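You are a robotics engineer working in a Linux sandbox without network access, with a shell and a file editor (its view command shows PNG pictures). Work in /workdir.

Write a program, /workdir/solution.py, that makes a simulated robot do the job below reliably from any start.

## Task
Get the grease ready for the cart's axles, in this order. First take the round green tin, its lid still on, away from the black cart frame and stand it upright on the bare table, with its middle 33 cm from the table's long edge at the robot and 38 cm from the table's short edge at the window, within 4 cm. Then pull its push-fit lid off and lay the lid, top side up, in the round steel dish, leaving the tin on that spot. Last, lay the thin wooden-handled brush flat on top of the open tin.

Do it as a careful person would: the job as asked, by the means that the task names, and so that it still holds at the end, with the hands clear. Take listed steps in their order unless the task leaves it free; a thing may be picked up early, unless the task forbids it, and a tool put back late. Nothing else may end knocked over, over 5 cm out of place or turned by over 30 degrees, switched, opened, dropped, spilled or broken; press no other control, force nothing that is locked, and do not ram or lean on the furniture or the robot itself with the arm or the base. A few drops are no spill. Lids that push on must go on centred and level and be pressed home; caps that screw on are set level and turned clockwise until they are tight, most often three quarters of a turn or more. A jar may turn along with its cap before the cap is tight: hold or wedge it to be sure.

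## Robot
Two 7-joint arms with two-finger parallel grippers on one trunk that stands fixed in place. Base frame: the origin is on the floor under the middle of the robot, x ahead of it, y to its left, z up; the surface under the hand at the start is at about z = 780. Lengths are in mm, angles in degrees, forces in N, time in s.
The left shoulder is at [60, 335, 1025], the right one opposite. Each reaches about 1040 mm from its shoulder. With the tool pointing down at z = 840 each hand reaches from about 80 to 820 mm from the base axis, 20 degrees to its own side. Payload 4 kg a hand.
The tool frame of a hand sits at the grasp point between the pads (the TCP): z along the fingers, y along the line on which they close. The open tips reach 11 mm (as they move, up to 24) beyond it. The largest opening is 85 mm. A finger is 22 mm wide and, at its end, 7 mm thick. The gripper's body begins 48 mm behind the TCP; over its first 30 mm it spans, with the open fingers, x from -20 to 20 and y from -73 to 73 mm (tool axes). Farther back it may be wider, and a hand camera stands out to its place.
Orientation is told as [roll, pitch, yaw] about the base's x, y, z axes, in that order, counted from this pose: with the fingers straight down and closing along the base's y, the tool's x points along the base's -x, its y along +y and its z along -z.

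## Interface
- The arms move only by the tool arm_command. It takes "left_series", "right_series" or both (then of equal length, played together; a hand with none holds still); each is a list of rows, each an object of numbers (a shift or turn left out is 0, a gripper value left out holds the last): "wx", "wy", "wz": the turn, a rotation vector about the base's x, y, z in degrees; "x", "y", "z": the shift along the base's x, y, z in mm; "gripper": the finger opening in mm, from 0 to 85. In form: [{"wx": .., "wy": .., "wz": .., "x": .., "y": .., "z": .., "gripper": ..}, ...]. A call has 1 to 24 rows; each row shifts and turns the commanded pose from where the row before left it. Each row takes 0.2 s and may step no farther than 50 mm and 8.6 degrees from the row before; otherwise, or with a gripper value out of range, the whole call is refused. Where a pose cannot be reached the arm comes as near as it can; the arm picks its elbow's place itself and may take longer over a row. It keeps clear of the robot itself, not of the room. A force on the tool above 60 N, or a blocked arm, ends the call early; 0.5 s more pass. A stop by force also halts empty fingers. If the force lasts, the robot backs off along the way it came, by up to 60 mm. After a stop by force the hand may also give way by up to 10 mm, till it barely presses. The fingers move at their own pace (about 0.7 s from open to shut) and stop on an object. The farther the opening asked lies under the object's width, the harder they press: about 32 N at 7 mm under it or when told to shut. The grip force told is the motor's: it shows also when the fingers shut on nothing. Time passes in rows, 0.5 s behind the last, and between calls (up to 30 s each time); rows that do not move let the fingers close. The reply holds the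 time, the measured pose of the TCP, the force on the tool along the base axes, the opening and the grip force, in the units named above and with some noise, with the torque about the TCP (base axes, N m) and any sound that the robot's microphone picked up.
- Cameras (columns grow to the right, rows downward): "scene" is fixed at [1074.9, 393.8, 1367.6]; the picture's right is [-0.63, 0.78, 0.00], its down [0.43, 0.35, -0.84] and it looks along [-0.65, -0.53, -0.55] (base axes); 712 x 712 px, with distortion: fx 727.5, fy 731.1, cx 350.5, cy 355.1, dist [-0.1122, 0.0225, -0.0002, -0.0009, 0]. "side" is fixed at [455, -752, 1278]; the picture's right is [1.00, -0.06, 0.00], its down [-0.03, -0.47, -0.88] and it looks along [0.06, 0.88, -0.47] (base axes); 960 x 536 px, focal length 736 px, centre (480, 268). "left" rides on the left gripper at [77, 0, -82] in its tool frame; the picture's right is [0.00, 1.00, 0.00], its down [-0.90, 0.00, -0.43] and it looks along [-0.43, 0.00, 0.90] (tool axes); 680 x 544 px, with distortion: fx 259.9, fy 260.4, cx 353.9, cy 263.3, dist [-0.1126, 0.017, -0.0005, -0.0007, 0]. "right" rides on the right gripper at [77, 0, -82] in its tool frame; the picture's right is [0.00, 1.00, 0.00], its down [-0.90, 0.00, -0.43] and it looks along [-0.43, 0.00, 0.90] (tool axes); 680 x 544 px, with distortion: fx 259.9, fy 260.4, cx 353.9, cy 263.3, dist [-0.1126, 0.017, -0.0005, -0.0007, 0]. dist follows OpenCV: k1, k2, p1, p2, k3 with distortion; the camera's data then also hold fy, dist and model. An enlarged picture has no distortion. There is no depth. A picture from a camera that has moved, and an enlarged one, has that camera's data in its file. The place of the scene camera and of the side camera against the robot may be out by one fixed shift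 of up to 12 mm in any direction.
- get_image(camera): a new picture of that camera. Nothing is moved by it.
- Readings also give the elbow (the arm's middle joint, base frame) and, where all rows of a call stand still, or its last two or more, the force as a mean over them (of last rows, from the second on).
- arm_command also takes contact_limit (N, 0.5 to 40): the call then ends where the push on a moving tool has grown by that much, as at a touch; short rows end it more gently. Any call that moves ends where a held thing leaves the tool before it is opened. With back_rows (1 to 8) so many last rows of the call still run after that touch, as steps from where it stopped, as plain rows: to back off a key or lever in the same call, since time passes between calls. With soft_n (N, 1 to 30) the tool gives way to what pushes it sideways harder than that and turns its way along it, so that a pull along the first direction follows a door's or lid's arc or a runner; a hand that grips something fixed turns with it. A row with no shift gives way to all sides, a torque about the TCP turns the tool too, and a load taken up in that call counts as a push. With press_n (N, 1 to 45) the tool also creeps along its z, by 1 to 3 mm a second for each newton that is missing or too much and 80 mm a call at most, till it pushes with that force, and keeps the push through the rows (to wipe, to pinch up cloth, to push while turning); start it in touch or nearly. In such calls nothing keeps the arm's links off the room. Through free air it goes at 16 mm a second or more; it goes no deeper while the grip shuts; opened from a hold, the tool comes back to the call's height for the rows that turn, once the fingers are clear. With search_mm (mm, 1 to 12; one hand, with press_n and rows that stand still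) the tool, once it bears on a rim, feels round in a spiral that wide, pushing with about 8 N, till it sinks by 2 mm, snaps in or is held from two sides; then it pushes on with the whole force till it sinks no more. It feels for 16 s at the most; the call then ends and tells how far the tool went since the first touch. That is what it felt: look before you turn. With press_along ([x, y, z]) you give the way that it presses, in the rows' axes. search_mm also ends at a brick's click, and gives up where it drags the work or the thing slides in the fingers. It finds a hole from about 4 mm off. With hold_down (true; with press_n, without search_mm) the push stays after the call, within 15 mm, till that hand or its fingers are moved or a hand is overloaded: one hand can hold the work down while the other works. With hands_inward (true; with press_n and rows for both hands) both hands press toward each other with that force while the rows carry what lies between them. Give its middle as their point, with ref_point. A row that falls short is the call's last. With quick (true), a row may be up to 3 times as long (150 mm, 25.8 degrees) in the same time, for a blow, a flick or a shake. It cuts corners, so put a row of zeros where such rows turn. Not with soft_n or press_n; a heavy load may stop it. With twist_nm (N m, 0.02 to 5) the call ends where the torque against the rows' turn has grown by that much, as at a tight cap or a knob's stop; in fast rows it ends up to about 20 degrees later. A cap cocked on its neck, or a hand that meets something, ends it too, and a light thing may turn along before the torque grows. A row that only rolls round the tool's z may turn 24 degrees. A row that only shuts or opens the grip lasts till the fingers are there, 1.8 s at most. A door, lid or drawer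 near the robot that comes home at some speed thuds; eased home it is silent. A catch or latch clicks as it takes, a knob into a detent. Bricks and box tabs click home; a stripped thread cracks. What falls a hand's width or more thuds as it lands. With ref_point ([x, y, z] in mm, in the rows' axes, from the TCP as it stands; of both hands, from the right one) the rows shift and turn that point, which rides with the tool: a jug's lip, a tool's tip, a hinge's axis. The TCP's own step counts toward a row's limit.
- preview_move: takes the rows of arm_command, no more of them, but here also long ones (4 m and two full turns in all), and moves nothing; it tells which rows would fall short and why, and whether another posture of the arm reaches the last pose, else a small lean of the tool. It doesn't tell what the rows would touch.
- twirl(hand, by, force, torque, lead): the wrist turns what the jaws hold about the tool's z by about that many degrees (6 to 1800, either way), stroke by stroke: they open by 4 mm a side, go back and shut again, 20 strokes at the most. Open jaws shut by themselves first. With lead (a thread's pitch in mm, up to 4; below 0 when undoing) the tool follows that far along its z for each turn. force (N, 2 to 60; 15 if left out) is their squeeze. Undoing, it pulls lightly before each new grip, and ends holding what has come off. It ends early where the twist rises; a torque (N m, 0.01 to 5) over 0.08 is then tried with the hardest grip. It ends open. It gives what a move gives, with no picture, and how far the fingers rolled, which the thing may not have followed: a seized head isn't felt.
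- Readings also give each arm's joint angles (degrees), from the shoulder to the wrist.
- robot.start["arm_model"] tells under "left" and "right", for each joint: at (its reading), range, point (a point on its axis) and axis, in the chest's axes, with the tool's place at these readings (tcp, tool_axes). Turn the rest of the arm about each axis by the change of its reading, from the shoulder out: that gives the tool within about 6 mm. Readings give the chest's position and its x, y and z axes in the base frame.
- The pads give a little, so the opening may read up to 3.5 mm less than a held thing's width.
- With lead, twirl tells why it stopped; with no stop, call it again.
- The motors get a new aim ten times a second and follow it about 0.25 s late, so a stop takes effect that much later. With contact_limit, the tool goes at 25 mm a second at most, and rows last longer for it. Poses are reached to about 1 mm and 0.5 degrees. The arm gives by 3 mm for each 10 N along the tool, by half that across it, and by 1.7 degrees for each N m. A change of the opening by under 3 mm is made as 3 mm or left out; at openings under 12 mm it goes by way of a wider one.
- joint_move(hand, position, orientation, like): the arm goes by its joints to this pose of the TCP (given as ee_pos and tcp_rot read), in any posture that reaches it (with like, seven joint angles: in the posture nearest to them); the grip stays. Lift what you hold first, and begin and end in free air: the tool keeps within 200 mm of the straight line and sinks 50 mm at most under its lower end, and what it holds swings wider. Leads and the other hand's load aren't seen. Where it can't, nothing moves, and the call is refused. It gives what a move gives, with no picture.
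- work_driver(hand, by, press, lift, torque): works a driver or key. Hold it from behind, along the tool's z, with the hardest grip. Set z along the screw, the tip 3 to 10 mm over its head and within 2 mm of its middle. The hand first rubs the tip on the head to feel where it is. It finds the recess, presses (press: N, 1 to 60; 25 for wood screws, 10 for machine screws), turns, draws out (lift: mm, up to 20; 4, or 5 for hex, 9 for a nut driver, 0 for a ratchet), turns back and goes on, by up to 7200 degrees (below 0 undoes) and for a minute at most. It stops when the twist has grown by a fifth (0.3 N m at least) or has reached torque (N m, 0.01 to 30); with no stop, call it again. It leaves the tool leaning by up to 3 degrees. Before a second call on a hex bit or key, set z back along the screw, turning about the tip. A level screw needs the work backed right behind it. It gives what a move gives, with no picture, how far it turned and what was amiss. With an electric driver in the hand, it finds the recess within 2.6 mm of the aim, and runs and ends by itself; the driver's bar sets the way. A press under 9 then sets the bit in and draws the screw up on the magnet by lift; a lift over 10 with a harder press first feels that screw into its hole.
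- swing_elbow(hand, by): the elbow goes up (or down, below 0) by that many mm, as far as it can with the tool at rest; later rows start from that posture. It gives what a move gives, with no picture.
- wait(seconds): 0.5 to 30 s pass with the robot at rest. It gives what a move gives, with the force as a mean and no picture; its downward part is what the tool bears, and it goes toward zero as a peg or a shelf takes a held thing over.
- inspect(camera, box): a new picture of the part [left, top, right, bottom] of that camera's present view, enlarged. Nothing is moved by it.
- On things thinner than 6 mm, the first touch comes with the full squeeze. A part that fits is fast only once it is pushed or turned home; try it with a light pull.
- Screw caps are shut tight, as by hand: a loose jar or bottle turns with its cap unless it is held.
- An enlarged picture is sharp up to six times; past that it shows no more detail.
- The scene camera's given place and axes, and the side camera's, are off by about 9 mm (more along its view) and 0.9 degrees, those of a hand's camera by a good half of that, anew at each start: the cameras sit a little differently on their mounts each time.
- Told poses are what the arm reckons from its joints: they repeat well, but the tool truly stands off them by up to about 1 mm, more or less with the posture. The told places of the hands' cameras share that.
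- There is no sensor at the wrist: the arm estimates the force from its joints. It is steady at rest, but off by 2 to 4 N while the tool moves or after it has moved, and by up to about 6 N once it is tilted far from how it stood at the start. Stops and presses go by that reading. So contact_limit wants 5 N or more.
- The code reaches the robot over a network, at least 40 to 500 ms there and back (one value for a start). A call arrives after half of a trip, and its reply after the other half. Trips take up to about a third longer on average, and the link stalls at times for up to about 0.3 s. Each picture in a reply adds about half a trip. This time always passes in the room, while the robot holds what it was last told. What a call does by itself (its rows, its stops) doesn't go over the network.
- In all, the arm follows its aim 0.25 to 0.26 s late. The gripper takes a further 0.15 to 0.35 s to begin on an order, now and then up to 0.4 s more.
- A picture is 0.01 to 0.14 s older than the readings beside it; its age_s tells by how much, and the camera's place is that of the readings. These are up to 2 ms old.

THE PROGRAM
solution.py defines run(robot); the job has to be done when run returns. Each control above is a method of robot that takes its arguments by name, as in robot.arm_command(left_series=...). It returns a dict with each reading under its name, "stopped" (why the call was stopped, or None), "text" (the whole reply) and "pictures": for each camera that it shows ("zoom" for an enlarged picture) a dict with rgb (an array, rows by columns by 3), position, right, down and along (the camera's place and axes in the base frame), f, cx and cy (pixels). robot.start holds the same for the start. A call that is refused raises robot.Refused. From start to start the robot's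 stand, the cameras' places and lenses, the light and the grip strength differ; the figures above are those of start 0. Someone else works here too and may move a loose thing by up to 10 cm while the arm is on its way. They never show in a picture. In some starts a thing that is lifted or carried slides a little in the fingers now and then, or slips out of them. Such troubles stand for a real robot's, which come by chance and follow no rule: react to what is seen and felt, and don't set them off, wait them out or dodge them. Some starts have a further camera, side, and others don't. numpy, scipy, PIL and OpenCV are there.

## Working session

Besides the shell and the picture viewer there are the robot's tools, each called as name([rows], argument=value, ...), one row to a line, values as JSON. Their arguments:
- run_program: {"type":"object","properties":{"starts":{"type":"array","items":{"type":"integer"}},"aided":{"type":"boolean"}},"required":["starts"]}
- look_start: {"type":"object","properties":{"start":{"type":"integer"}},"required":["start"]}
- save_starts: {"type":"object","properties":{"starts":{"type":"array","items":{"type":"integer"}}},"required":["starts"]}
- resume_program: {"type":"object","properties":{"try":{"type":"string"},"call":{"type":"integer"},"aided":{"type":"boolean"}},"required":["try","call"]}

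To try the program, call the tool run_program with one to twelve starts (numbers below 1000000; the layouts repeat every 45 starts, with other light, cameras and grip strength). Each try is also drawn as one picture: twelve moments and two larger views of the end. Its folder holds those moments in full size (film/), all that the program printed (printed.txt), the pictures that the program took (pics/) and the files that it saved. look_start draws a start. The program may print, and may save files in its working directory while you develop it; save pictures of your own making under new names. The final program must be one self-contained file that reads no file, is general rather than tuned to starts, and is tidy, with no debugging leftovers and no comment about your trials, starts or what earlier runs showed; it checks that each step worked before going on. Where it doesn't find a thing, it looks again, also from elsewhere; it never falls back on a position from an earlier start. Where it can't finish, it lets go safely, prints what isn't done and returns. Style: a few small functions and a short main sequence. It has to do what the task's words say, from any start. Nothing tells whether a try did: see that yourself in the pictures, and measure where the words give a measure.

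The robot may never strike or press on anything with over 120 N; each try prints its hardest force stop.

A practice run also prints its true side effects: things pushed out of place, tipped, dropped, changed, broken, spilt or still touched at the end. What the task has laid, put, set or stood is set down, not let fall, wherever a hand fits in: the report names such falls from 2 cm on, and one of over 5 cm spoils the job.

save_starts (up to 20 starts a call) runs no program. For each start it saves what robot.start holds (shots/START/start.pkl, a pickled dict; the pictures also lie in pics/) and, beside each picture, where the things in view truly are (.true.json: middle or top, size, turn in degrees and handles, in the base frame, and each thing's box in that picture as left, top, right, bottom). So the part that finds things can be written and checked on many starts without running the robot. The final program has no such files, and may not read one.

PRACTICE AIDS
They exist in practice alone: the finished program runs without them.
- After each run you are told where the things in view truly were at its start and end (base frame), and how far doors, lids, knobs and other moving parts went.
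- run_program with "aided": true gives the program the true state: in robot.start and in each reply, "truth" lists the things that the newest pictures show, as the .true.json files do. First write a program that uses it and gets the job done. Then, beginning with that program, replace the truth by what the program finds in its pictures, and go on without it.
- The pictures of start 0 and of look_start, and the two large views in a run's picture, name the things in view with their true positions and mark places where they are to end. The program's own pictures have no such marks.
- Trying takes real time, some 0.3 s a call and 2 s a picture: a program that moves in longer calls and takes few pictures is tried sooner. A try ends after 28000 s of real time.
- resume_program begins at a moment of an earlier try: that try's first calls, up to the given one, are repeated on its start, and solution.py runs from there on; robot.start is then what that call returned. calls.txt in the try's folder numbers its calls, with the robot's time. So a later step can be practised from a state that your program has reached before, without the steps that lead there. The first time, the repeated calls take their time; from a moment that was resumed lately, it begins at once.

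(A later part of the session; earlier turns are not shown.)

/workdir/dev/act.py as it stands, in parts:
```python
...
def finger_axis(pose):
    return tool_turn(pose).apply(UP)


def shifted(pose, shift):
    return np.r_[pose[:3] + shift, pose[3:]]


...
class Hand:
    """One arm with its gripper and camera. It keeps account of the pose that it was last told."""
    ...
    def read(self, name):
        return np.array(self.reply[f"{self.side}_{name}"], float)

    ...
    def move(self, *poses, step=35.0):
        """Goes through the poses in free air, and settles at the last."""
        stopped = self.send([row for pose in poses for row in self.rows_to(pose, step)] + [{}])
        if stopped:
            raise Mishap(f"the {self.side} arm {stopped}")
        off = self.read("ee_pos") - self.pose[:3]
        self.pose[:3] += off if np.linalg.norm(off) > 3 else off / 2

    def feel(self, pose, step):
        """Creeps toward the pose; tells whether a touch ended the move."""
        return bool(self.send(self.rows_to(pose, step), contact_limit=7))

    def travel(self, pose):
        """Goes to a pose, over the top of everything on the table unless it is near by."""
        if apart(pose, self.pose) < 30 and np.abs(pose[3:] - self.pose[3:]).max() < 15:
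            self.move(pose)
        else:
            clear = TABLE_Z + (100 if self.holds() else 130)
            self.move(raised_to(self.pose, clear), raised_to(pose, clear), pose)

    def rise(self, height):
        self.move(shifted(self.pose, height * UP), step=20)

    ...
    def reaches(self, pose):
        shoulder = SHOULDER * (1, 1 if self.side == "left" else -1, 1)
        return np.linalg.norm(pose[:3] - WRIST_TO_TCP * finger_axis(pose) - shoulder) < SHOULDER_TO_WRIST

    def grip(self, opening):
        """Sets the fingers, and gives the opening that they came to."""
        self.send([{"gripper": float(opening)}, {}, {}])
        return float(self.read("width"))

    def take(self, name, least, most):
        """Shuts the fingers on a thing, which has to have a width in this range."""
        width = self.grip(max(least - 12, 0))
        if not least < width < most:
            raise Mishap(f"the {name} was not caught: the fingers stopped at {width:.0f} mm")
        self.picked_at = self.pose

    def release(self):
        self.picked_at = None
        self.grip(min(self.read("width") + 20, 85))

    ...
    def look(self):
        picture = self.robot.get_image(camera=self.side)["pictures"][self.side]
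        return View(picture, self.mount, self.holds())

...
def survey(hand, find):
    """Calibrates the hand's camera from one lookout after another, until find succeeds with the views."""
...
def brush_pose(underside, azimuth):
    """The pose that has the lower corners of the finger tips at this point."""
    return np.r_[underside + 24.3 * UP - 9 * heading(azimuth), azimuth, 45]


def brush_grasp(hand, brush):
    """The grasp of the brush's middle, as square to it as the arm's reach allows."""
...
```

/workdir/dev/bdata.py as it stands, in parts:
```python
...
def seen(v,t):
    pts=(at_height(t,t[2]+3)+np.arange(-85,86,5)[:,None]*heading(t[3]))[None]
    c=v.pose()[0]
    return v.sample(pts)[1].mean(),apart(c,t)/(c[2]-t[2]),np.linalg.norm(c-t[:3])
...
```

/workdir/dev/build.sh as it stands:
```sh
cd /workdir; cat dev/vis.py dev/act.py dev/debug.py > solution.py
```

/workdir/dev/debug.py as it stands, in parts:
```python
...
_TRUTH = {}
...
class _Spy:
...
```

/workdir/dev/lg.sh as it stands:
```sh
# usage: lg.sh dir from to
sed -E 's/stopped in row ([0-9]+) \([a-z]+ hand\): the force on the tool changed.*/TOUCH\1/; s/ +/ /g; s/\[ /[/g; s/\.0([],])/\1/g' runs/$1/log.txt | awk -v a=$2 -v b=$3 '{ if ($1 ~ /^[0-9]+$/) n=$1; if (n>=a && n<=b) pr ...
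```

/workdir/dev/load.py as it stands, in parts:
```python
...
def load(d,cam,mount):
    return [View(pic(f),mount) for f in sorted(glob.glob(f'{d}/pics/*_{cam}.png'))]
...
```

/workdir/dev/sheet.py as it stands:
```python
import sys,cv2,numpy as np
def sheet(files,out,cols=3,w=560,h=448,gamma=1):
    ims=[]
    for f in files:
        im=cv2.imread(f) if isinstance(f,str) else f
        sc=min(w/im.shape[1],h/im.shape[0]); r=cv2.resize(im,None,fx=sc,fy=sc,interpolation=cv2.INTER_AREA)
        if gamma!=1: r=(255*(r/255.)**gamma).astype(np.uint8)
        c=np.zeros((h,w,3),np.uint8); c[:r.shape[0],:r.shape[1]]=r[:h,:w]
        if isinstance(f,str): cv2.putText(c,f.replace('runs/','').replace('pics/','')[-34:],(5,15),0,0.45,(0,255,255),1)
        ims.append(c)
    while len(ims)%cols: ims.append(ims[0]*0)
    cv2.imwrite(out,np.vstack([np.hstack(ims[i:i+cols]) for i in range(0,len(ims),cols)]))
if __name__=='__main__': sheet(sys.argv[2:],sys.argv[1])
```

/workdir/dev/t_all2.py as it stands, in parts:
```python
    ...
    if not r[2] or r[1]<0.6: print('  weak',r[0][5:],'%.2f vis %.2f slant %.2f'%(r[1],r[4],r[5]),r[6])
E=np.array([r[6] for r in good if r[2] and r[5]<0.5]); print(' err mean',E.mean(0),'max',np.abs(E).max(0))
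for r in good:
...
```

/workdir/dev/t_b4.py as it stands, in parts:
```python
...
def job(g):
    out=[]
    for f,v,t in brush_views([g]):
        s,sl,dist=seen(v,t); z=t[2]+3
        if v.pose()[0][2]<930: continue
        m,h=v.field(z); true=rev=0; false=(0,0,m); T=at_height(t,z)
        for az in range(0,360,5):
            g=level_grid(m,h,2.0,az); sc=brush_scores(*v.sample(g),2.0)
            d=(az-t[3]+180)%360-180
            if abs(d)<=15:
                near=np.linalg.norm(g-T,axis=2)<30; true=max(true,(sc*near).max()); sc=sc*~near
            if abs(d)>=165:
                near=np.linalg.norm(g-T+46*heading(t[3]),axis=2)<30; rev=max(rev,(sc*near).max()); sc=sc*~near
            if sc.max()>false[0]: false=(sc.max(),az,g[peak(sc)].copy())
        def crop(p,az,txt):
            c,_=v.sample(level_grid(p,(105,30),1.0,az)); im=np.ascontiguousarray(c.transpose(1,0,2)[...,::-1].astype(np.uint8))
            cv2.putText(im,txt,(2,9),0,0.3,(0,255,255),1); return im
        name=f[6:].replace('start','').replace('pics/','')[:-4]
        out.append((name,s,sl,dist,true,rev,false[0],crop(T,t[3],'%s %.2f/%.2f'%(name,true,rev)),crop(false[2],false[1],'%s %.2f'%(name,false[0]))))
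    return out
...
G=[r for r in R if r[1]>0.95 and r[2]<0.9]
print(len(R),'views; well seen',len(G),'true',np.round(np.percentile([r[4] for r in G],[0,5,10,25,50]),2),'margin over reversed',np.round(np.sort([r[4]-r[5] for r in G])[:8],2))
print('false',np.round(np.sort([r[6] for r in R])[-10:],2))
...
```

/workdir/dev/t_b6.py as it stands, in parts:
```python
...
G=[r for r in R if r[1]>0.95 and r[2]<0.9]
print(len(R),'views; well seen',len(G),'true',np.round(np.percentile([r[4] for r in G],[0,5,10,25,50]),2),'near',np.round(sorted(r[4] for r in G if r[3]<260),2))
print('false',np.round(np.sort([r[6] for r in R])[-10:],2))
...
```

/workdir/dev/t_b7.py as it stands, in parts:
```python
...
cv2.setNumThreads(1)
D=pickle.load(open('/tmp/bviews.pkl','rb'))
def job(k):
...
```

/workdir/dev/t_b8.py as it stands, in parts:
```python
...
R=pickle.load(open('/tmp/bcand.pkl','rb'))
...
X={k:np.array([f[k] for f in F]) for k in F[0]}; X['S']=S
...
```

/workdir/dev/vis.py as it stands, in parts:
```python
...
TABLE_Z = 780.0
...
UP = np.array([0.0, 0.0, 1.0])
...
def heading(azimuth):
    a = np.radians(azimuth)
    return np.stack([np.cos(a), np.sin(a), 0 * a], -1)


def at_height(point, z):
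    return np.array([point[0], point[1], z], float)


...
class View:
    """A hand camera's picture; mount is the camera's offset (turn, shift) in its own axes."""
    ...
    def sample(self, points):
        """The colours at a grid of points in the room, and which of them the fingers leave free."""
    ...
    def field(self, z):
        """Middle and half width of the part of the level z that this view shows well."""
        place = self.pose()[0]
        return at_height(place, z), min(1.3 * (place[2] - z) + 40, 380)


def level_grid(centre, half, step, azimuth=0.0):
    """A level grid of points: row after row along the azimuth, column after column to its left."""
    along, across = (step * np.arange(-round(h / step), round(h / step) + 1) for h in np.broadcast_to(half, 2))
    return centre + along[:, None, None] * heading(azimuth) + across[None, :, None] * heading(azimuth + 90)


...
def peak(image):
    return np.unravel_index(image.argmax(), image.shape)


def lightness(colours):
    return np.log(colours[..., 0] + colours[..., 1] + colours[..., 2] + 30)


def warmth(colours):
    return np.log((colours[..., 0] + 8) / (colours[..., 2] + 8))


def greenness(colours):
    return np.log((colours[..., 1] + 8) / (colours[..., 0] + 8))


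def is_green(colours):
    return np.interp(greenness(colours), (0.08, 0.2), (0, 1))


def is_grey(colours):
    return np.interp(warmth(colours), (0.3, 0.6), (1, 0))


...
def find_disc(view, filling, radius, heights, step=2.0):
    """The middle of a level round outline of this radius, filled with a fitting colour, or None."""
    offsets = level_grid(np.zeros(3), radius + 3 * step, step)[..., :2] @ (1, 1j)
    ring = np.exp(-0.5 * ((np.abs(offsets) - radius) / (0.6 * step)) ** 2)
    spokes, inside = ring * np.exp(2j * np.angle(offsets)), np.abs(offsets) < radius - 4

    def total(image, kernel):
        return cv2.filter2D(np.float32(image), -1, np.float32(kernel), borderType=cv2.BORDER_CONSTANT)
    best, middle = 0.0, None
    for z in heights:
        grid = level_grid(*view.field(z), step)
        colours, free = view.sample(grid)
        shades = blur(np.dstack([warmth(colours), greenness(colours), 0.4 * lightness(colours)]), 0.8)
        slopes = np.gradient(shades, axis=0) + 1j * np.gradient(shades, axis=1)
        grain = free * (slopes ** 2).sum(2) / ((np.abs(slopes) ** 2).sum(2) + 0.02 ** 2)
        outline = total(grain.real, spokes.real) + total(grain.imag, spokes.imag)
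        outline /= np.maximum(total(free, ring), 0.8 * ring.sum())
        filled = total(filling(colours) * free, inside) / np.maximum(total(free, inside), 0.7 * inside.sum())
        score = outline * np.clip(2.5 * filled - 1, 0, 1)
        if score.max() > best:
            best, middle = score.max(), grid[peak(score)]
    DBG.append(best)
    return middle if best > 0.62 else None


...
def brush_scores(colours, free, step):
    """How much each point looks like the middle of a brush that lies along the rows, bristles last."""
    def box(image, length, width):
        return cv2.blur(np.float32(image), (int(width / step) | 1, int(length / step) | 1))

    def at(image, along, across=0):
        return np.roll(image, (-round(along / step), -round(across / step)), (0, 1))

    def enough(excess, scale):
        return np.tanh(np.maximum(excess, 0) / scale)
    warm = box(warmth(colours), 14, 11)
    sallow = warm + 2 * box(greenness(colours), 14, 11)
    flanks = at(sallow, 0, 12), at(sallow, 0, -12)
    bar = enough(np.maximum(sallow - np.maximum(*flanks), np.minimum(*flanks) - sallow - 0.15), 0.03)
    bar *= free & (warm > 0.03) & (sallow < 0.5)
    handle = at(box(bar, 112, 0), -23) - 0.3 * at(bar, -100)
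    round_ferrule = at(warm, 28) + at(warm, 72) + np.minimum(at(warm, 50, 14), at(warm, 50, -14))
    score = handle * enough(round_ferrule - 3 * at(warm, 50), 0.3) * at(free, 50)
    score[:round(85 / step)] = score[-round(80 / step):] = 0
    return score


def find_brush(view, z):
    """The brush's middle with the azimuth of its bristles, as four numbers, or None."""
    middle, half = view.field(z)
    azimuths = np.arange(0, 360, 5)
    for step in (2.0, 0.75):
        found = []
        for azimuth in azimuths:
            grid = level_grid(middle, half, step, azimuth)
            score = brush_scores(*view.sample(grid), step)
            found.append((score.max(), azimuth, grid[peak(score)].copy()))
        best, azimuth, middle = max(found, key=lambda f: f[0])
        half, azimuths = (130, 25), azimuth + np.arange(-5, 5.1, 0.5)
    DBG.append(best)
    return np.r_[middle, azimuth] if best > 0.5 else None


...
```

```bash
cd /workdir && export OMP_NUM_THREADS=1 OPENBLAS_NUM_THREADS=1 && cat > dev/t_b9.py <<'E'
from t_b8 import *
def ramp(x,a,b): return np.interp(x,(a,b),(0,1))
names=np.array([r[0] for r in R])
for title,g in (('S',S),('S*L',S*ramp(X['L'],5.1,5.6)),('S*L*rel',S*ramp(X['L'],5.1,5.6)*ramp(X['relL'],-.6,-.3)),('S*L*rel*W',S*ramp(X['L'],5.1,5.6)*ramp(X['relL'],-.6,-.3)*ramp(X['W'],.05,.15)),
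   ('S*L*rel*end',S*ramp(X['L'],5.1,5.6)*ramp(X['relL'],-.6,-.3)*ramp(X['end'],0,.03)),
   ('S*L*rel*head',S*ramp(X['L'],5.1,5.6)*ramp(X['relL'],-.6,-.3)*ramp(X['hs'],0.1,.4))):
    print('%13s'%title,'true',np.percentile(g[T&(D<420)],[0,3,10,25]),'false',np.sort(g[~T])[::-1][[0,1,2,4,8,16,32]])
g=S*ramp(X['L'],5.1,5.6)*ramp(X['relL'],-.6,-.3)
def crop(k):
    im=np.ascontiguousarray(R[k][3].transpose(1,0,2)[...,::-1].astype(np.uint8)); cv2.putText(im,'%s %.2f h%.2f'%(R[k][0],g[k],X['hs'][k]),(2,9),0,0.3,(0,255,255),1); return im
a=[k for k in np.argsort(X['hs']) if T[k] and D[k]<420][:10]; b=[k for k in np.argsort(-g) if not T[k]][:15]; c=[k for k in np.argsort(-g*ramp(X['hs'],.1,.4)) if not T[k]][:5]
ims=[crop(k) for k in a+b+c]
cv2.imwrite('t1.png',np.vstack([np.hstack(ims[i:i+5]) for i in range(0,len(ims),5)]))
E
python3 dev/t_b9.py
```

```text
            S true [0.45 0.65 0.74 0.87] false [1.00 1.00 1.00 0.99 0.98 0.96 0.94]
          S*L true [0.45 0.65 0.74 0.87] false [0.96 0.95 0.94 0.93 0.91 0.87 0.78]
      S*L*rel true [0.45 0.65 0.74 0.87] false [0.96 0.94 0.94 0.91 0.79 0.74 0.70]
    S*L*rel*W true [0.45 0.65 0.74 0.87] false [0.96 0.94 0.93 0.90 0.78 0.73 0.69]
  S*L*rel*end true [0.00 0.00 0.19 0.85] false [0.75 0.74 0.73 0.70 0.65 0.59 0.50]
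 S*L*rel*head true [0.00 0.00 0.06 0.85] false [0.75 0.66 0.64 0.63 0.62 0.58 0.54]
```

View /workdir/t1.png

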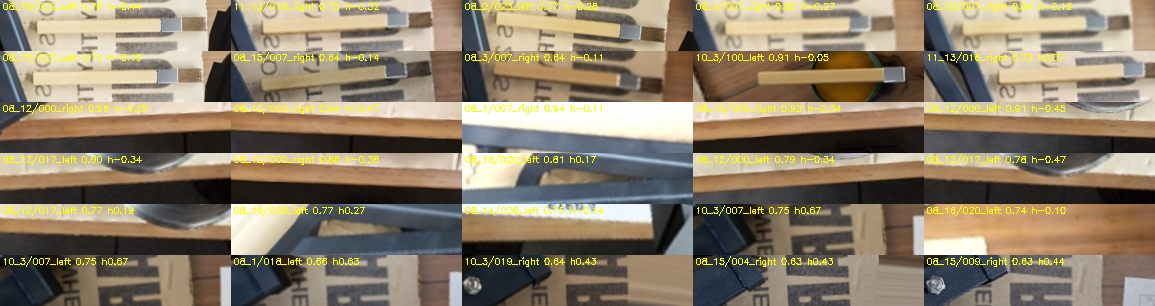

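```bash
cd /workdir && export OMP_NUM_THREADS=1 OPENBLAS_NUM_THREADS=1 && python3 - <<'E'
s=open('dev/vis.py').read()
a=s.index("    def enough(excess, scale):"); b=s.index("    score[:round(85 / step)]")
s=s[:a]+'''    warm, light = box(warmth(colours), 14, 9), box(lightness(colours), 14, 9)
    sallow = warm + 2 * box(greenness(colours), 14, 9)
    flanks = at(sallow, 0, 11), at(sallow, 0, -11)
    stands_out = np.maximum(sallow - np.maximum(*flanks), np.minimum(*flanks) - 0.5)
    pale_wood = free & (warm > 0.05) & (sallow < 0.5) & (light > 5.2)
    bar = pale_wood * (0.8 * ramp(stands_out, 0, 0.04) + 0.2 * ramp(stands_out, 0, 0.2))
    handle = at(box(bar, 112, 0), -23) - 0.3 * at(bar, -95)
    before, beyond = at(warm, 32) - at(warm, 50), at(warm, 70) - at(warm, 50)
    beside = np.minimum(at(warm, 50, 14), at(warm, 50, -14)) - at(warm, 50)
    ferrule = ramp(before, 0, 0.08) * ramp(beside, -0.2, 0) * np.tanh(np.maximum(before + beyond + beside, 0) / 0.3)
    score = handle * ferrule * ramp(at(light, 50) - at(light, 32), -1.1, -0.7) * at(free, 50)
'''+s[b:]
s=s.replace('''def lightness(colours):''','''def ramp(values, low, high):
    return np.clip((values - low) / (high - low), 0, 1)


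def lightness(colours):''')
s=s.replace("np.interp(greenness(colours), (0.08, 0.2), (0, 1))","ramp(greenness(colours), 0.08, 0.2)").replace("np.interp(warmth(colours), (0.3, 0.6), (1, 0))","ramp(warmth(colours), 0.6, 0.3)").replace("np.clip(2.5 * filled - 1, 0, 1)","ramp(filled, 0.4, 0.8)")
open('dev/vis.py','w').write(s)
E
cat > dev/t_b10.py <<'E'
from bdata import *
import sys,vis
from multiprocessing import Pool
cv2.setNumThreads(1)
np.set_printoptions(precision=2,suppress=True,linewidth=220,floatmode='fixed')
D=pickle.load(open(sys.argv[1] if len(sys.argv)>1 else '/tmp/bviews.pkl','rb'))
def job(k):
    name,p,mount,t=D[k]; v=View(p,mount)
    s,sl,dist=seen(v,t); z=t[2]+3 if t[2]>805 else TABLE_Z+11
    m,h=v.field(z); true=rev=0; false=(0,0,m); T=at_height(t,z)
    for az in range(0,360,5):
        g=level_grid(m,h,2.0,az); sc=brush_scores(*v.sample(g),2.0)
        d=(az-t[3]+180)%360-180
        if abs(d)<=15:
            near=np.linalg.norm(g-T,axis=2)<50; true=max(true,(sc*near).max()); sc=sc*~near
        if abs(d)>=165:
            near=np.linalg.norm(g-T+46*heading(t[3]),axis=2)<50; rev=max(rev,(sc*near).max()); sc=sc*~near
        if sc.max()>false[0]: false=(sc.max(),az,g[peak(sc)].copy())
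    def crop(p,az,txt):
        c,_=v.sample(level_grid(p,(105,30),1.0,az)); im=np.ascontiguousarray(c.transpose(1,0,2)[...,::-1].astype(np.uint8))
        cv2.putText(im,txt,(2,9),0,0.3,(0,255,255),1); return im
    err=None
    if s>0.95 and sl<0.9:
        b=find_brush(v,z)
        if b is not None: err=np.r_[(b[:3]-T)@heading(t[3]),(b[:3]-T)@heading(t[3]+90),(b[3]-t[3]+180)%360-180]
    return (name,s,sl,dist,true,rev,false[0],crop(T,t[3],'%s %.2f/%.2f'%(name,true,rev)),crop(false[2],false[1],'%s %.2f'%(name,false[0])),err)
R=Pool(2).map(job,range(len(D)))
G=[r for r in R if r[1]>0.95 and r[2]<0.9]
print(len(R),'views; well seen',len(G),'true',np.percentile([r[4] for r in G],[0,5,10,25,50]),'margin over reversed',np.sort([r[4]-r[5] for r in G])[:8])
print('near',np.sort([r[4] for r in G if r[3]<260])[:12],'false',np.sort([r[6] for r in R])[-10:],'rev',np.sort([r[5] for r in R])[-6:])
for nm,sel in (('near',lambda r:r[3]<260),('far',lambda r:r[3]>=260)):
    E=np.array([r[9] for r in G if r[9] is not None and sel(r)]); print(nm,len(E),'of',sum(map(sel,G)),'err mean',E.mean(0),'max',np.abs(E).max(0))
ims=[r[7] for r in sorted(G,key=lambda r:r[4])[:12]]+[r[7] for r in sorted(G,key=lambda r:r[4]-r[5])[:6]]+[r[8] for r in sorted(R,key=lambda r:-r[6])[:12]]
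cv2.imwrite('t1.png',np.vstack([np.hstack(ims[i:i+6]) for i in range(0,len(ims),6)]))
E
time timeout 570 python3 dev/t_b10.py
```

```text
231 views; well seen 54 true [0.38 0.72 0.79 0.85 0.89] margin over reversed [0.01 0.02 0.02 0.05 0.05 0.05 0.05 0.07]
near [0.84 0.90 0.91 0.92 0.93 0.94] false [0.73 0.77 0.77 0.78 0.79 0.80 0.82 0.84 0.84 0.87] rev [0.84 0.84 0.85 0.85 0.85 0.89]
near 6 of 6 err mean [-0.12 -0.88 -0.58] max [1.76 1.98 2.50]
far 46 of 48 err mean [-0.89  2.39  1.28] max [ 48.51 103.43  65.50]
real	1m53.458s
user	3m36.989s
sys	0m5.532s
```

View /workdir/t1.png

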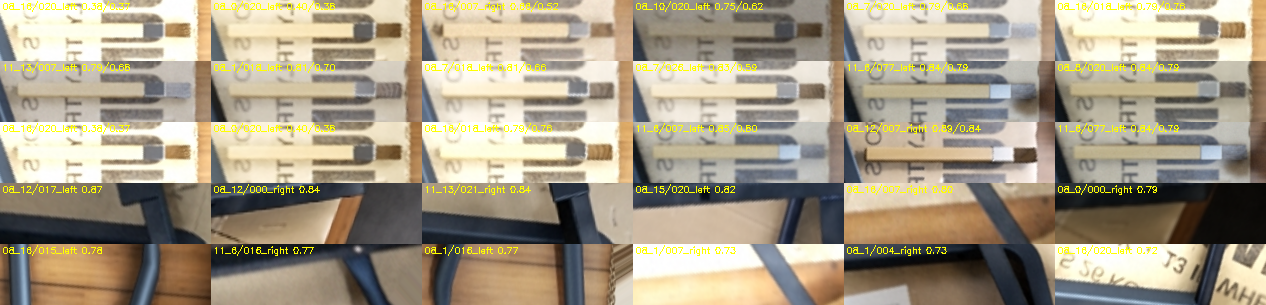

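```bash
cd /workdir && export OMP_NUM_THREADS=1 OPENBLAS_NUM_THREADS=1 && python3 - <<'E'
s=open('dev/vis.py').read()
a=s.index("    pale_wood = "); b=s.index("    score[:round(85 / step)]")
s=s[:a]+'''    pale_wood = free & (warm > 0.05) & (sallow < 0.5) & (light > 5.2)
    bar = pale_wood * (0.8 * ramp(stands_out, 0.01, 0.05) + 0.2 * ramp(stands_out, 0, 0.2))
    handle = at(box(bar, 112, 0), -23) - 0.3 * at(bar, -95)
    steel = warm + 0.2 * light
    beside = np.minimum(at(steel, 50, 14), at(steel, 50, -14)) - at(steel, 50)
    before, beyond = at(warm, 32) - at(warm, 50), at(warm, 70) - at(warm, 50)
    ferrule = ramp(before, 0, 0.08) * ramp(beside, -0.06, 0.06) * np.tanh(np.maximum(before + beyond + beside, 0) / 0.3)
    score = handle * ferrule * ramp(at(light, 50) - at(light, 32), -1.1, -0.7) * at(free, 50)
'''+s[b:]
open('dev/vis.py','w').write(s)
E
time timeout 570 python3 dev/t_b10.py
```

```text
231 views; well seen 54 true [0.19 0.55 0.71 0.83 0.88] margin over reversed [-0.00  0.10  0.12  0.14  0.16  0.17  0.17  0.18]
near [0.75 0.83 0.92 0.93 0.94 0.94] false [0.65 0.65 0.66 0.70 0.71 0.72 0.73 0.77 0.78 0.81] rev [0.72 0.72 0.73 0.73 0.76 0.77]
near 6 of 6 err mean [ 0.95 -0.72 -0.83] max [5.88 1.88 3.50]
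far 46 of 48 err mean [-0.54  2.28  1.21] max [ 49.50 103.05  66.00]
real	1m44.254s
user	3m19.836s
sys	0m1.947s
```

View /workdir/t1.png

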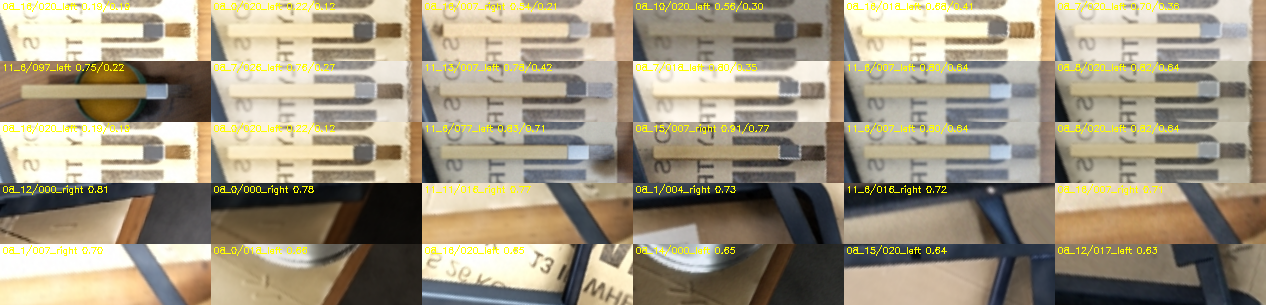

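```bash
cd /workdir && export OMP_NUM_THREADS=1 OPENBLAS_NUM_THREADS=1 && python3 - <<'E'
s=open('dev/vis.py').read()
a=s.index("    warm, light = box(warmth(colours), 14, 9)"); b=s.index("    score[:round(85 / step)]")
s=s[:a]+'''    def sides(image, along, across):
        return np.array([at(image, along, across), at(image, along, -across)])
    warm, light, sallow = (box(shade(colours), 14, 3 * step) for shade in (warmth, lightness, sallowness))
    inner, outer = sides(sallow, 0, 6 - 2 * step), sides(sallow, 0, 6 + 2 * step)
    stands_out = np.maximum((inner - outer).min(0), outer.min(0) - 0.5)
    bar = 0.8 * ramp(stands_out, 0.005, 0.035) + 0.2 * ramp(stands_out, 0, 0.15)
    bar *= free & (warm > 0.05) & (sallow < 0.5) & (light > 5.2)
    handle = at(box(bar, 112, 0), -23) - 0.3 * at(bar, -95)
    steel = box(warm + 0.2 * light, 0, 9)
    beside = sides(steel, 50, 14).min(0) - at(steel, 50)
    before, beyond = at(warm, 32) - at(warm, 50), at(warm, 70) - at(warm, 50)
    ferrule = ramp(before, 0, 0.08) * ramp(beside, -0.06, 0.06) * np.tanh(np.maximum(before + beyond + beside, 0) / 0.3)
    score = handle * ferrule * ramp(at(light, 50) - at(light, 32), -1.1, -0.7) * at(free, 50)
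'''+s[b:]
s=s.replace('''def is_green(colours):''','''def sallowness(colours):
    """How far a colour leans toward yellow-green: pale wood does, card and brown wood don't."""
    return warmth(colours) + 2 * greenness(colours)


def is_green(colours):''')
s=s.replace("for step in (2.0, 0.75):","for step in (2.0, 1.0):")
open('dev/vis.py','w').write(s)
t=open('dev/t_b10.py').read()
t=t.replace("""true=rev=0; false=(0,0,m); T=at_height(t,z)""","""true=rev=(0,0,m); false=(0,0,m); T=at_height(t,z)""")
t=t.replace("true=max(true,(sc*near).max());","true=max(true,((sc*near).max(),az,g[peak(sc*near)].copy()),key=lambda c:c[0]);")
t=t.replace("rev=max(rev,(sc*near).max());","rev=max(rev,((sc*near).max(),az,g[peak(sc*near)].copy()),key=lambda c:c[0]);")
t=t.replace("    def crop(","""    def fine(c): return max(brush_scores(*v.sample(level_grid(c[2],(110,25),1.0,a)),1.0).max() for a in c[1]+np.arange(-5,5.1,1)) if c[0]>0.3 else 0
    coarse=(true[0],rev[0],false[0]); true,rev,false=fine(true),fine(rev),(fine(false),)+false[1:]
    def crop(""")
t=t.replace("false[0])),err)","false[0])),err,coarse)")
t=t.replace("print('near'","print('coarse true',np.percentile([r[10][0] for r in G],[0,5,10,25,50]),'margin rev',np.sort([r[10][0]-r[10][1] for r in G])[:6],'margin false',np.sort([r[10][0]-r[10][2] for r in G])[:6])\nprint('near'")
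open('dev/t_b10.py','w').write(t)
E
time timeout 570 python3 dev/t_b10.py
```

```text
231 views; well seen 54 true [0.00 0.24 0.30 0.65 0.85] margin over reversed [-0.17 -0.06  0.00  0.01  0.08  0.12  0.13  0.14]
coarse true [0.28 0.60 0.64 0.82 0.90] margin rev [-0.13  0.01  0.16  0.16  0.16  0.17] margin false [-0.15 -0.10  0.07  0.09  0.11  0.11]
near [0.51 0.72 0.87 0.88 0.92 0.94] false [0.46 0.47 0.47 0.48 0.50 0.51 0.51 0.53 0.56 0.62] rev [0.70 0.71 0.72 0.73 0.74 0.77]
near 6 of 6 err mean [ 0.49 -0.31 -0.08] max [6.13 0.76 0.50]
far 38 of 48 err mean [0.37 0.16 0.07] max [5.82 3.03 1.00]
real	1m54.389s
user	3m40.437s
sys	0m4.387s
```

View /workdir/t1.png

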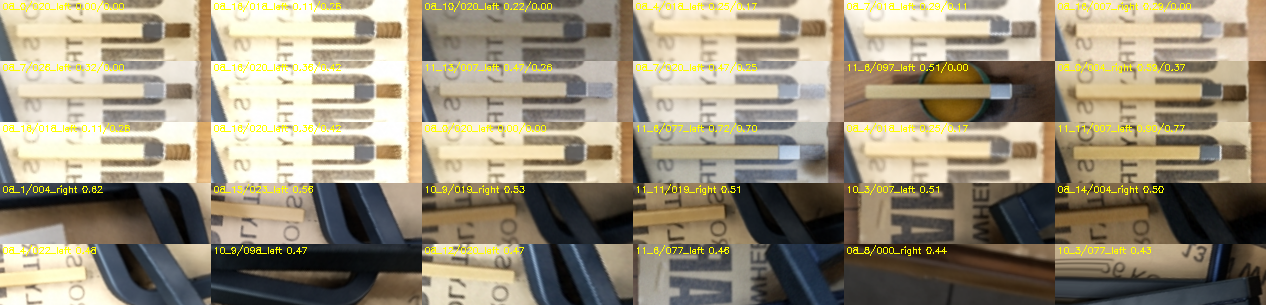

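```bash
cd /workdir && cat > dev/collect.py <<'E'


def _collect(robot):
    left = Hand(robot, "left")
    spot = survey(left, find_spot)
    rng = np.random.default_rng(int(abs(left.mount).sum() * 1e4))
    places = [(10, -10, 780), (-190, 0, 780), (190, -270, 788), (20, -235, 788), (60, -150, 788)]
    order = rng.permutation(5)[:3]
    def true():
        t = _TRUTH['grease brush']; return np.r_[t['centre'][:2], t['centre'][2] + 3, t['yaw']]
    for k in range(4):
        for _ in range(2):
            b = true(); az = rng.uniform(280, 340)
            pose = np.r_[at_height(b, 930) + np.r_[rng.uniform(-90, 90, 2), 0] - 70 * heading(az), az, 25]
            if left.reaches(pose):
                left.travel(pose); left.look()
        b = true(); grasp = brush_grasp(left, b)
        left.travel(shifted(grasp, -90 * finger_axis(grasp))); left.look()
        if k == 0: robot.inspect(camera="left", box=[204, 110, 504, 350])
        if k == 3: break
        b = true(); grasp = brush_grasp(left, b)
        left.grip(40)
        left.move(shifted(grasp, 35 * UP))
        left.feel(shifted(grasp, -10 * UP), step=2)
        left.rise(1)
        left.take("brush", 8, 18)
        left.rise(50)
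        left.look()
        p = places[order[k]]
        for _ in range(50):
            laid = brush_pose(at_height(spot + p, p[2]) + np.r_[rng.uniform(-20, 20, 2), 0], rng.uniform(250, 290 if order[k] == 4 else 340 if order[k] == 3 else 380))
            if left.reaches(laid): break
        left.travel(shifted(laid, 25 * UP)); left.look()
        left.feel(shifted(laid, -6 * UP), step=2)
        left.release(); left.rise(40); left.grip(85); left.look()
def run(robot):
    try: _collect(_Spy(robot))
    except Mishap as e: print(e)
E
cat dev/vis.py dev/act.py dev/debug.py dev/collect.py > solution.py && python3 -c "import ast;ast.parse(open('solution.py').read())"; cat dev/build.sh
```

```text
cd /workdir; cat dev/vis.py dev/act.py dev/debug.py > solution.py
```

run_program(starts=[16,0,13,10,17,18], aided=true)

```text
start 16: the program ran to its end; ended at 118 s after 71 calls; force stops 0; side effects: none; picture: runs/012_start16/film.png
truly, at the start (base frame, mm): grease tin middle [473.0, -240.0, 844.0], turned 90.0 degrees; assembly table right end top [610.0, 190.0, 780.0], turned 90.0 degrees; grease brush middle [720.0, -69.0, 792.0], turned 90.0 degrees; grease tin lid middle [473.0, -240.0, 859.0], turned 90.0 degrees; lock nut middle [513.0, -168.0, 849.0], turned 90.0 degrees; wheel fitting sheet middle [415.0, 185.0, 780.0], its own corners [[533.0, 51.0, 780.0], [513.0, 334.0, 780.0], [297.0, 319.0, 780.0], [317.0, 36.0, 780.0]], 100% lying open; steel parts dish middle [390.0, -80.0, 809.0], turned 90.0 degrees; lock nut middle [333.0, -492.0, 849.0], turned 90.0 degrees; instruction leaflet middle [566.0, -418.0, 797.0], its own corners [[631.0, -584.0, 790.0], [707.0, -311.0, 788.0], [501.0, -253.0, 806.0], [425.0, -526.0,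 801.0]], 100% lying open; rear axle assembly middle [618.0, -421.0, 798.0], turned 80.0 degrees
truly, at the end (base frame, mm): grease tin middle [473.0, -240.0, 844.0], turned 90.0 degrees; assembly table right end top [610.0, 190.0, 780.0], turned 90.0 degrees; grease brush middle [607.0, 187.0, 784.0], turned 171.0 degrees; wheel fitting sheet middle [415.0, 185.0, 780.0], its own corners [[533.0, 51.0, 780.0], [513.0, 334.0, 780.0], [297.0, 319.0, 780.0], [317.0, 36.0, 780.0]], 100% lying open; grease tin lid middle [473.0, -240.0, 859.0], turned 90.0 degrees; lock nut middle [513.0, -168.0, 849.0], turned 90.0 degrees; tow handle middle [762.0, 450.0, 793.0], turned 90.0 degrees; rubber mallet middle [900.0, 295.0, 809.0], turned -177.0 degrees; left rear strut middle [824.0, 169.0, 785.0], turned 123.0 degrees; steel parts dish middle [390.0, -80.0, 809.0], turned 90.0 degrees; right rear strut middle [845.0, 84.0, 785.0], turned -122.0 degrees; lock nut middle [333.0, -492.0, 849.0], turned 90.0 degrees; instruction leaflet middle [566.0, -418.0, 797.0], its own corners [[631.0, -584.0, 790.0], [707.0, -311.0, 788.0], [501.0, -253.0, 806.0], [425.0, -526.0, 801.0]], 100% lying open; rear axle assembly middle [618.0, -421.0, 798.0], turned 80.0 degrees

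start 0: the program ran to its end; ended at 65 s after 38 calls; force stops 0; side effects: carton is still touched; picture: runs/012_start0/film.png
truly, at the start (base frame, mm): grease tin middle [523.0, -289.0, 844.0], turned 90.0 degrees; assembly table right end top [660.0, 140.0, 780.0], turned 90.0 degrees; grease brush middle [770.0, -119.0, 792.0], turned 90.0 degrees; wheel fitting sheet middle [465.0, 135.0, 780.0], its own corners [[583.0, 1.0, 780.0], [563.0, 284.0, 780.0], [347.0, 269.0, 780.0], [367.0, -14.0, 780.0]], 100% lying open; grease tin lid middle [523.0, -289.0, 859.0], turned 90.0 degrees; lock nut middle [563.0, -218.0, 849.0], turned 90.0 degrees; steel parts dish middle [440.0, -130.0, 809.0], turned 90.0 degrees; lock nut middle [383.0, -542.0, 849.0], turned 90.0 degrees; tow handle middle [812.0, 400.0, 793.0], turned 90.0 degrees
truly, at the end (base frame, mm): grease tin middle [523.0, -289.0, 844.0], turned 90.0 degrees; assembly table right end top [660.0, 140.0, 780.0], turned 90.0 degrees; grease brush middle [773.0, -93.0, 792.0], turned 129.0 degrees; lock nut middle [563.0, -218.0, 849.0], turned 90.0 degrees; steel parts dish middle [440.0, -130.0, 809.0], turned 90.0 degrees; grease tin lid middle [523.0, -289.0, 859.0], turned 90.0 degrees; right rear strut middle [895.0, 34.0, 785.0], turned -122.0 degrees; left rear strut middle [874.0, 119.0, 785.0], turned 123.0 degrees; wheel fitting sheet middle [465.0, 135.0, 780.0], its own corners [[583.0, 1.0, 780.0], [563.0, 284.0, 780.0], [347.0, 269.0, 780.0], [367.0, -14.0, 780.0]], 100% lying open; rubber mallet middle [950.0, 245.0, 809.0], turned -177.0 degrees; rear axle assembly middle [668.0, -471.0, 798.0], turned 80.0 degrees; instruction leaflet middle [616.0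, -468.0, 797.0], its own corners [[681.0, -634.0, 790.0], [757.0, -361.0, 788.0], [551.0, -302.0, 806.0], [475.0, -576.0, 801.0]], 100% lying open; lock nut middle [383.0, -542.0, 849.0], turned 90.0 degrees
the brush was not caught: the fingers stopped at 0 mm

start 13: the program ran to its end; ended at 124 s after 73 calls; force stops 0; side effects: none; picture: runs/012_start13/film.png
truly, at the start (base frame, mm): grease tin middle [573.0, -239.0, 844.0], turned 90.0 degrees; assembly table right end top [710.0, 190.0, 780.0], turned 90.0 degrees; grease brush middle [820.0, -69.0, 792.0], turned 90.0 degrees; grease tin lid middle [573.0, -239.0, 859.0], turned 90.0 degrees; wheel fitting sheet middle [515.0, 185.0, 780.0], its own corners [[633.0, 51.0, 780.0], [613.0, 334.0, 780.0], [397.0, 319.0, 780.0], [417.0, 36.0, 780.0]], 100% lying open; lock nut middle [613.0, -168.0, 849.0], turned 90.0 degrees; lock nut middle [433.0, -492.0, 849.0], turned 90.0 degrees; steel parts dish middle [490.0, -80.0, 809.0], turned 90.0 degrees; instruction leaflet middle [666.0, -418.0, 797.0], its own corners [[731.0, -584.0, 790.0], [807.0, -311.0, 788.0], [601.0, -252.0, 806.0], [525.0, -526.0, 801.0]], 100% lying open; rear axle assembly middle [718.0, -421.0, 798.0], turned 80.0 degrees; tow handle middle [862.0, 450.0, 793.0], turned 90.0 degrees
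truly, at the end (base frame, mm): grease tin middle [573.0, -239.0, 844.0], turned 90.0 degrees; assembly table right end top [710.0, 190.0, 780.0], turned 90.0 degrees; grease brush middle [518.0, 191.0, 784.0], turned 103.0 degrees; wheel fitting sheet middle [515.0, 186.0, 780.0], its own corners [[632.0, 51.0, 780.0], [614.0, 334.0, 780.0], [399.0, 321.0, 780.0], [416.0, 37.0, 780.0]], 100% lying open; grease tin lid middle [573.0, -239.0, 859.0], turned 90.0 degrees; lock nut middle [613.0, -168.0, 849.0], turned 90.0 degrees; tow handle middle [862.0, 450.0, 793.0], turned 90.0 degrees; lock nut middle [433.0, -492.0, 849.0], turned 90.0 degrees; steel parts dish middle [490.0, -80.0, 809.0], turned 90.0 degrees; instruction leaflet middle [666.0, -418.0, 797.0], its own corners [[731.0, -584.0, 790.0], [807.0, -311.0, 788.0], [601.0, -252.0, 806.0], [525.0, -526.0, 801.0]], 100% lying open; rear axle assembly middle [718.0, -421.0, 798.0], turned 80.0 degrees; rubber mallet middle [1000.0, 295.0, 809.0], turned -177.0 degrees; left rear strut middle [924.0, 169.0, 785.0], turned 123.0 degrees

start 10: the program ran to its end; ended at 117 s after 71 calls; force stops 0; side effects: none; picture: runs/012_start10/film.png
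truly, at the start (base frame, mm): grease tin middle [523.0, -289.0, 844.0], turned 90.0 degrees; assembly table right end top [660.0, 140.0, 780.0], turned 90.0 degrees; grease brush middle [770.0, -119.0, 792.0], turned 90.0 degrees; grease tin lid middle [523.0, -289.0, 859.0], turned 90.0 degrees; wheel fitting sheet middle [465.0, 135.0, 780.0], its own corners [[583.0, 1.0, 780.0], [563.0, 284.0, 780.0], [347.0, 269.0, 780.0], [367.0, -14.0, 780.0]], 100% lying open; lock nut middle [563.0, -218.0, 849.0], turned 90.0 degrees; steel parts dish middle [440.0, -130.0, 809.0], turned 90.0 degrees; lock nut middle [383.0, -542.0, 849.0], turned 90.0 degrees; instruction leaflet middle [616.0, -468.0, 797.0], its own corners [[681.0, -634.0, 790.0], [757.0, -361.0, 788.0], [551.0, -302.0, 806.0], [475.0, -576.0, 801.0]], 100% lying open; rear axle assembly middle [668.0, -471.0, 798.0], turned 80.0 degrees
truly, at the end (base frame, mm): grease tin middle [523.0, -289.0, 844.0], turned 90.0 degrees; assembly table right end top [660.0, 140.0, 780.0], turned 90.0 degrees; grease brush middle [493.0, 119.0, 784.0], turned 175.0 degrees; wheel fitting sheet middle [466.0, 135.0, 780.0], its own corners [[583.0, 1.0, 780.0], [563.0, 285.0, 780.0], [348.0, 269.0, 780.0], [368.0, -14.0, 780.0]], 100% lying open; grease tin lid middle [523.0, -289.0, 859.0], turned 90.0 degrees; steel parts dish middle [440.0, -130.0, 809.0], turned 90.0 degrees; lock nut middle [563.0, -218.0, 849.0], turned 90.0 degrees; lock nut middle [383.0, -542.0, 849.0], turned 90.0 degrees; instruction leaflet middle [616.0, -468.0, 797.0], its own corners [[681.0, -634.0, 790.0], [757.0, -361.0, 788.0], [551.0, -302.0, 806.0], [475.0, -576.0, 801.0]], 100% lying open; tow handle middle [812.0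, 400.0, 793.0], turned 90.0 degrees; rear axle assembly middle [668.0, -471.0, 798.0], turned 80.0 degrees

start 17: the program ran to its end; ended at 118 s after 71 calls; force stops 0; side effects: none; picture: runs/012_start17/film.png
truly, at the start (base frame, mm): grease tin middle [523.0, -189.0, 844.0], turned 90.0 degrees; assembly table right end top [660.0, 240.0, 780.0], turned 90.0 degrees; grease brush middle [770.0, -19.0, 792.0], turned 90.0 degrees; grease tin lid middle [523.0, -189.0, 859.0], turned 90.0 degrees; lock nut middle [562.0, -118.0, 849.0], turned 90.0 degrees; steel parts dish middle [440.0, -30.0, 809.0], turned 90.0 degrees; wheel fitting sheet middle [465.0, 235.0, 780.0], its own corners [[583.0, 101.0, 780.0], [563.0, 384.0, 780.0], [347.0, 369.0, 780.0], [367.0, 86.0, 780.0]], 100% lying open; lock nut middle [383.0, -442.0, 849.0], turned 90.0 degrees; instruction leaflet middle [616.0, -368.0, 797.0], its own corners [[681.0, -534.0, 790.0], [757.0, -261.0, 788.0], [551.0, -202.0, 806.0], [475.0, -476.0, 801.0]], 100% lying open; rear axle assembly middle [668.0, -371.0, 798.0], turned 80.0 degrees
truly, at the end (base frame, mm): grease tin middle [523.0, -189.0, 844.0], turned 90.0 degrees; assembly table right end top [660.0, 240.0, 780.0], turned 90.0 degrees; grease brush middle [848.0, -24.0, 792.0], turned 127.0 degrees; right rear strut middle [894.0, 134.0, 785.0], turned -122.0 degrees; left rear strut middle [874.0, 219.0, 785.0], turned 123.0 degrees; grease tin lid middle [523.0, -189.0, 859.0], turned 90.0 degrees; lock nut middle [562.0, -118.0, 849.0], turned 90.0 degrees; steel parts dish middle [440.0, -30.0, 809.0], turned 90.0 degrees; rubber mallet middle [950.0, 345.0, 809.0], turned -177.0 degrees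; combination spanner middle [1150.0, -68.0, 783.0], turned 98.0 degrees; lock nut middle [383.0, -442.0, 849.0], turned 90.0 degrees; instruction leaflet middle [616.0, -368.0, 797.0], its own corners [[681.0, -534.0, 790.0], [757.0, -261.0, 788.0], [551.0, -202.0, 806.0], [475.0, -476.0, 801.0]], 100% lying open; wheel fitting sheet middle [465.0, 235.0, 780.0], its own corners [[583.0, 101.0, 780.0], [563.0, 384.0, 780.0], [347.0, 369.0, 780.0], [367.0, 86.0, 780.0]], 100% lying open; rear axle assembly middle [668.0, -371.0, 798.0], turned 80.0 degrees; combination spanner middle [1235.0, -48.0, 783.0], turned 84.0 degrees

start 18: the program ran to its end; ended at 128 s after 69 calls; force stops 0; side effects: none; picture: runs/012_start18/film.png
truly, at the start (base frame, mm): grease tin middle [573.0, -239.0, 844.0], turned 90.0 degrees; assembly table right end top [710.0, 190.0, 780.0], turned 90.0 degrees; grease brush middle [820.0, -69.0, 792.0], turned 90.0 degrees; grease tin lid middle [573.0, -239.0, 859.0], turned 90.0 degrees; lock nut middle [613.0, -168.0, 849.0], turned 90.0 degrees; steel parts dish middle [490.0, -80.0, 809.0], turned 90.0 degrees; wheel fitting sheet middle [515.0, 185.0, 780.0], its own corners [[633.0, 51.0, 780.0], [613.0, 334.0, 780.0], [397.0, 319.0, 780.0], [417.0, 36.0, 780.0]], 100% lying open; lock nut middle [433.0, -492.0, 849.0], turned 90.0 degrees; instruction leaflet middle [666.0, -418.0, 797.0], its own corners [[731.0, -584.0, 790.0], [807.0, -311.0, 788.0], [601.0, -252.0, 806.0], [525.0, -526.0, 801.0]], 100% lying open
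truly, at the end (base frame, mm): grease tin middle [573.0, -239.0, 844.0], turned 90.0 degrees; assembly table right end top [710.0, 190.0, 780.0], turned 90.0 degrees; grease brush middle [884.0, -75.0, 792.0], turned 151.0 degrees; right rear strut middle [945.0, 84.0, 785.0], turned -122.0 degrees; lock nut middle [612.0, -168.0, 849.0], turned 90.0 degrees; left rear strut middle [924.0, 169.0, 785.0], turned 123.0 degrees; grease tin lid middle [573.0, -239.0, 859.0], turned 90.0 degrees; steel parts dish middle [490.0, -80.0, 809.0], turned 90.0 degrees; rubber mallet middle [1000.0, 295.0, 809.0], turned -177.0 degrees; lock nut middle [433.0, -492.0, 849.0], turned 90.0 degrees; wheel fitting sheet middle [515.0, 185.0, 780.0], its own corners [[631.0, 50.0, 780.0], [614.0, 334.0, 780.0], [399.0, 321.0, 780.0], [415.0, 37.0, 780.0]], 100% lying open; combination spanner middle [1200.0, -118.0, 783.0], turned 98.0 degrees; rear axle assembly middle [718.0, -421.0, 798.0], turned 80.0 degrees; instruction leaflet middle [666.0, -418.0, 797.0], its own corners [[731.0, -584.0, 790.0], [807.0, -311.0, 788.0], [601.0, -252.0, 806.0], [525.0, -526.0, 801.0]], 100% lying open
```

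```bash
cd /workdir && sh dev/lg.sh 012_start0 15 40 150; ls runs/012_start0/pics | grep zoom; cat runs/012_start0/pics/*zoom.json | head -c 600; python3 - <<'E'
import sys,glob; sys.path.insert(0,'dev')
from sheet import sheet
fs=[]
for s in (16,0,13):
    z=glob.glob(f'runs/012_start{s}/pics/*zoom.png')[0]; n=int(z.split('/')[-1][:3])
    fs+=[f'runs/012_start{s}/pics/{n-1:03d}_left.png',z]
sheet(fs[0::2]+fs[1::2],'t1.png',cols=3,w=480,h=384)
E
```

```text
15 t25 L 3 [768.5 -110.5 847.3] [-0.2 45. 99.9] F [-4. -0.5 0.4] w 39.5 0.0
16 t30 L 23 feel [769.2 -109.9 811.9] [-0.1 45. 99.9] F [-3.7 -0.5 1.2] w 39.5 0.4 TOUCH23
17 t32 L 2 [768.5 -110.9 812.9] [-0.2 45. 99.9] F [-2.9 -0.9 -0.8] w 39.5 0.0
18 t33 L 3 [768.7 -110.8 813.4] [-0.3 45.1 99.8] F [-2.9 -1. -0.4] w 14.1 31.6
19 t35 L 4 [768.7 -110.8 862.6] [0. 45. 100.] F [-1.5 0.5 -0.2] w 14.1 31.5
20 get_image left tin [523, -289, 844] y90 t0 brush [771, -119, 841] y101 t0 tin lid [523, -289, 859] y90 t0 dish [440, -130, 809] y90 t0
21 t38 L 9 [671.9 -89.2 836.6] [0.1 44.9 130.3] F [-3.7 -1.8 0.1] w 14.1 31.7
22 get_image left tin [523, -289, 844] y90 t0 brush [678, -96, 815] y132 t1 dish [440, -130, 809] y90 t0 tin lid [523, -289, 859] y90 t0
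23 t41 L 16 feel [672.9 -89.3 824. ] [0.1 45. 130.3] F [-4.3 -0.5 0.9] w 14.1 31.1 TOUCH11
24 t43 L 3 [672.9 -89.3 824. ] [0.1 45. 130.3] F [-4.1 -0.6 -0.3] w 33.8 0.1
25 t44 L 4 [672.9 -89.5 863.6] [0.1 45. 130.2] F [-2.6 -0.5 -2. ] w 33.8 0.0
26 t46 L 3 [672.9 -89.4 863.4] [0.1 45. 130.2] F [-2.6 -0.3 -1.8] w 84.7 0.1
27 get_image left tin [523, -289, 844] y90 t0 brush [679, -96, 802] y131 t9 dish [440, -130, 809] y90 t0 tin lid [523, -289, 859] y90 t0
28 t48 L 8 [631.8 -105.2 929.8] [-0.1 24.8 116.5] F [-2. 0.9 -0.5] w 84.7 0.1
29 get_image left tin [523, -289, 844] y90 t0 brush [679, -96, 802] y131 t9 tin lid [523, -289, 859] y90 t0 dish [440, -130, 809] y90 t0
30 t51 L 8 [533.2 4.4 930.3] [0.3 25.1 150.8] F [-2.9 -1. -0.2] w 84.7 0.1
31 get_image left tin [523, -289, 844] y90 t0 brush [679, -96, 802] y131 t9 dish [440, -130, 809] y90 t0 tin lid [523, -289, 859] y90 t0
32 t53 L 8 [631.1 -41.1 886. ] [-0.2 45.1 130.9] F [-3.3 -1.3 0.5] w 84.7 0.0
33 get_image left tin [523, -289, 844] y90 t0 brush [679, -96, 802] y131 t9 dish [440, -130, 809] y90 t0 tin lid [523, -289, 859] y90 t0
34 t56 L 3 [631. -41.1 885.7] [-0.2 45.1 130.9] F [-3.5 -1.3 0.4] w 39.9 0.1
35 t57 L 3 [673.5 -89.7 857.6] [-0.2 45.1 130.9] F [-3. -1.2 -0.3] w 39.9 0.0
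36 t62 L 23 feel [672.8 -89.4 811.9] [-0.2 45.2 130.9] F [-3.6 -0.6 2. ] w 39.9 0.0
37 t63 L 2 [672.7 -89.4 811.9] [-0.1 45.1 131. ] F [-3.2 -0.8 1.4] w 39.9 0.1
38 t65 L 3 [673.2 -89.1 812.8] [-0.1 45.1 131. ] F [-3.7 -0.6 1.8] w 0.0 25.3 stopped in row 3 (left hand): the held thing left the tool; the commande
016_zoom.json
016_zoom.png
{"position": [756.1, -42.7, 987.3], "right": [-0.9845, -0.1756, 0.0007], "down": [-0.1659, 0.929, -0.3306], "along": [0.0573, -0.3256, -0.9438], "f": 542.7, "cx": 338.9, "cy": 350.5, "age_s": 0.047}
```

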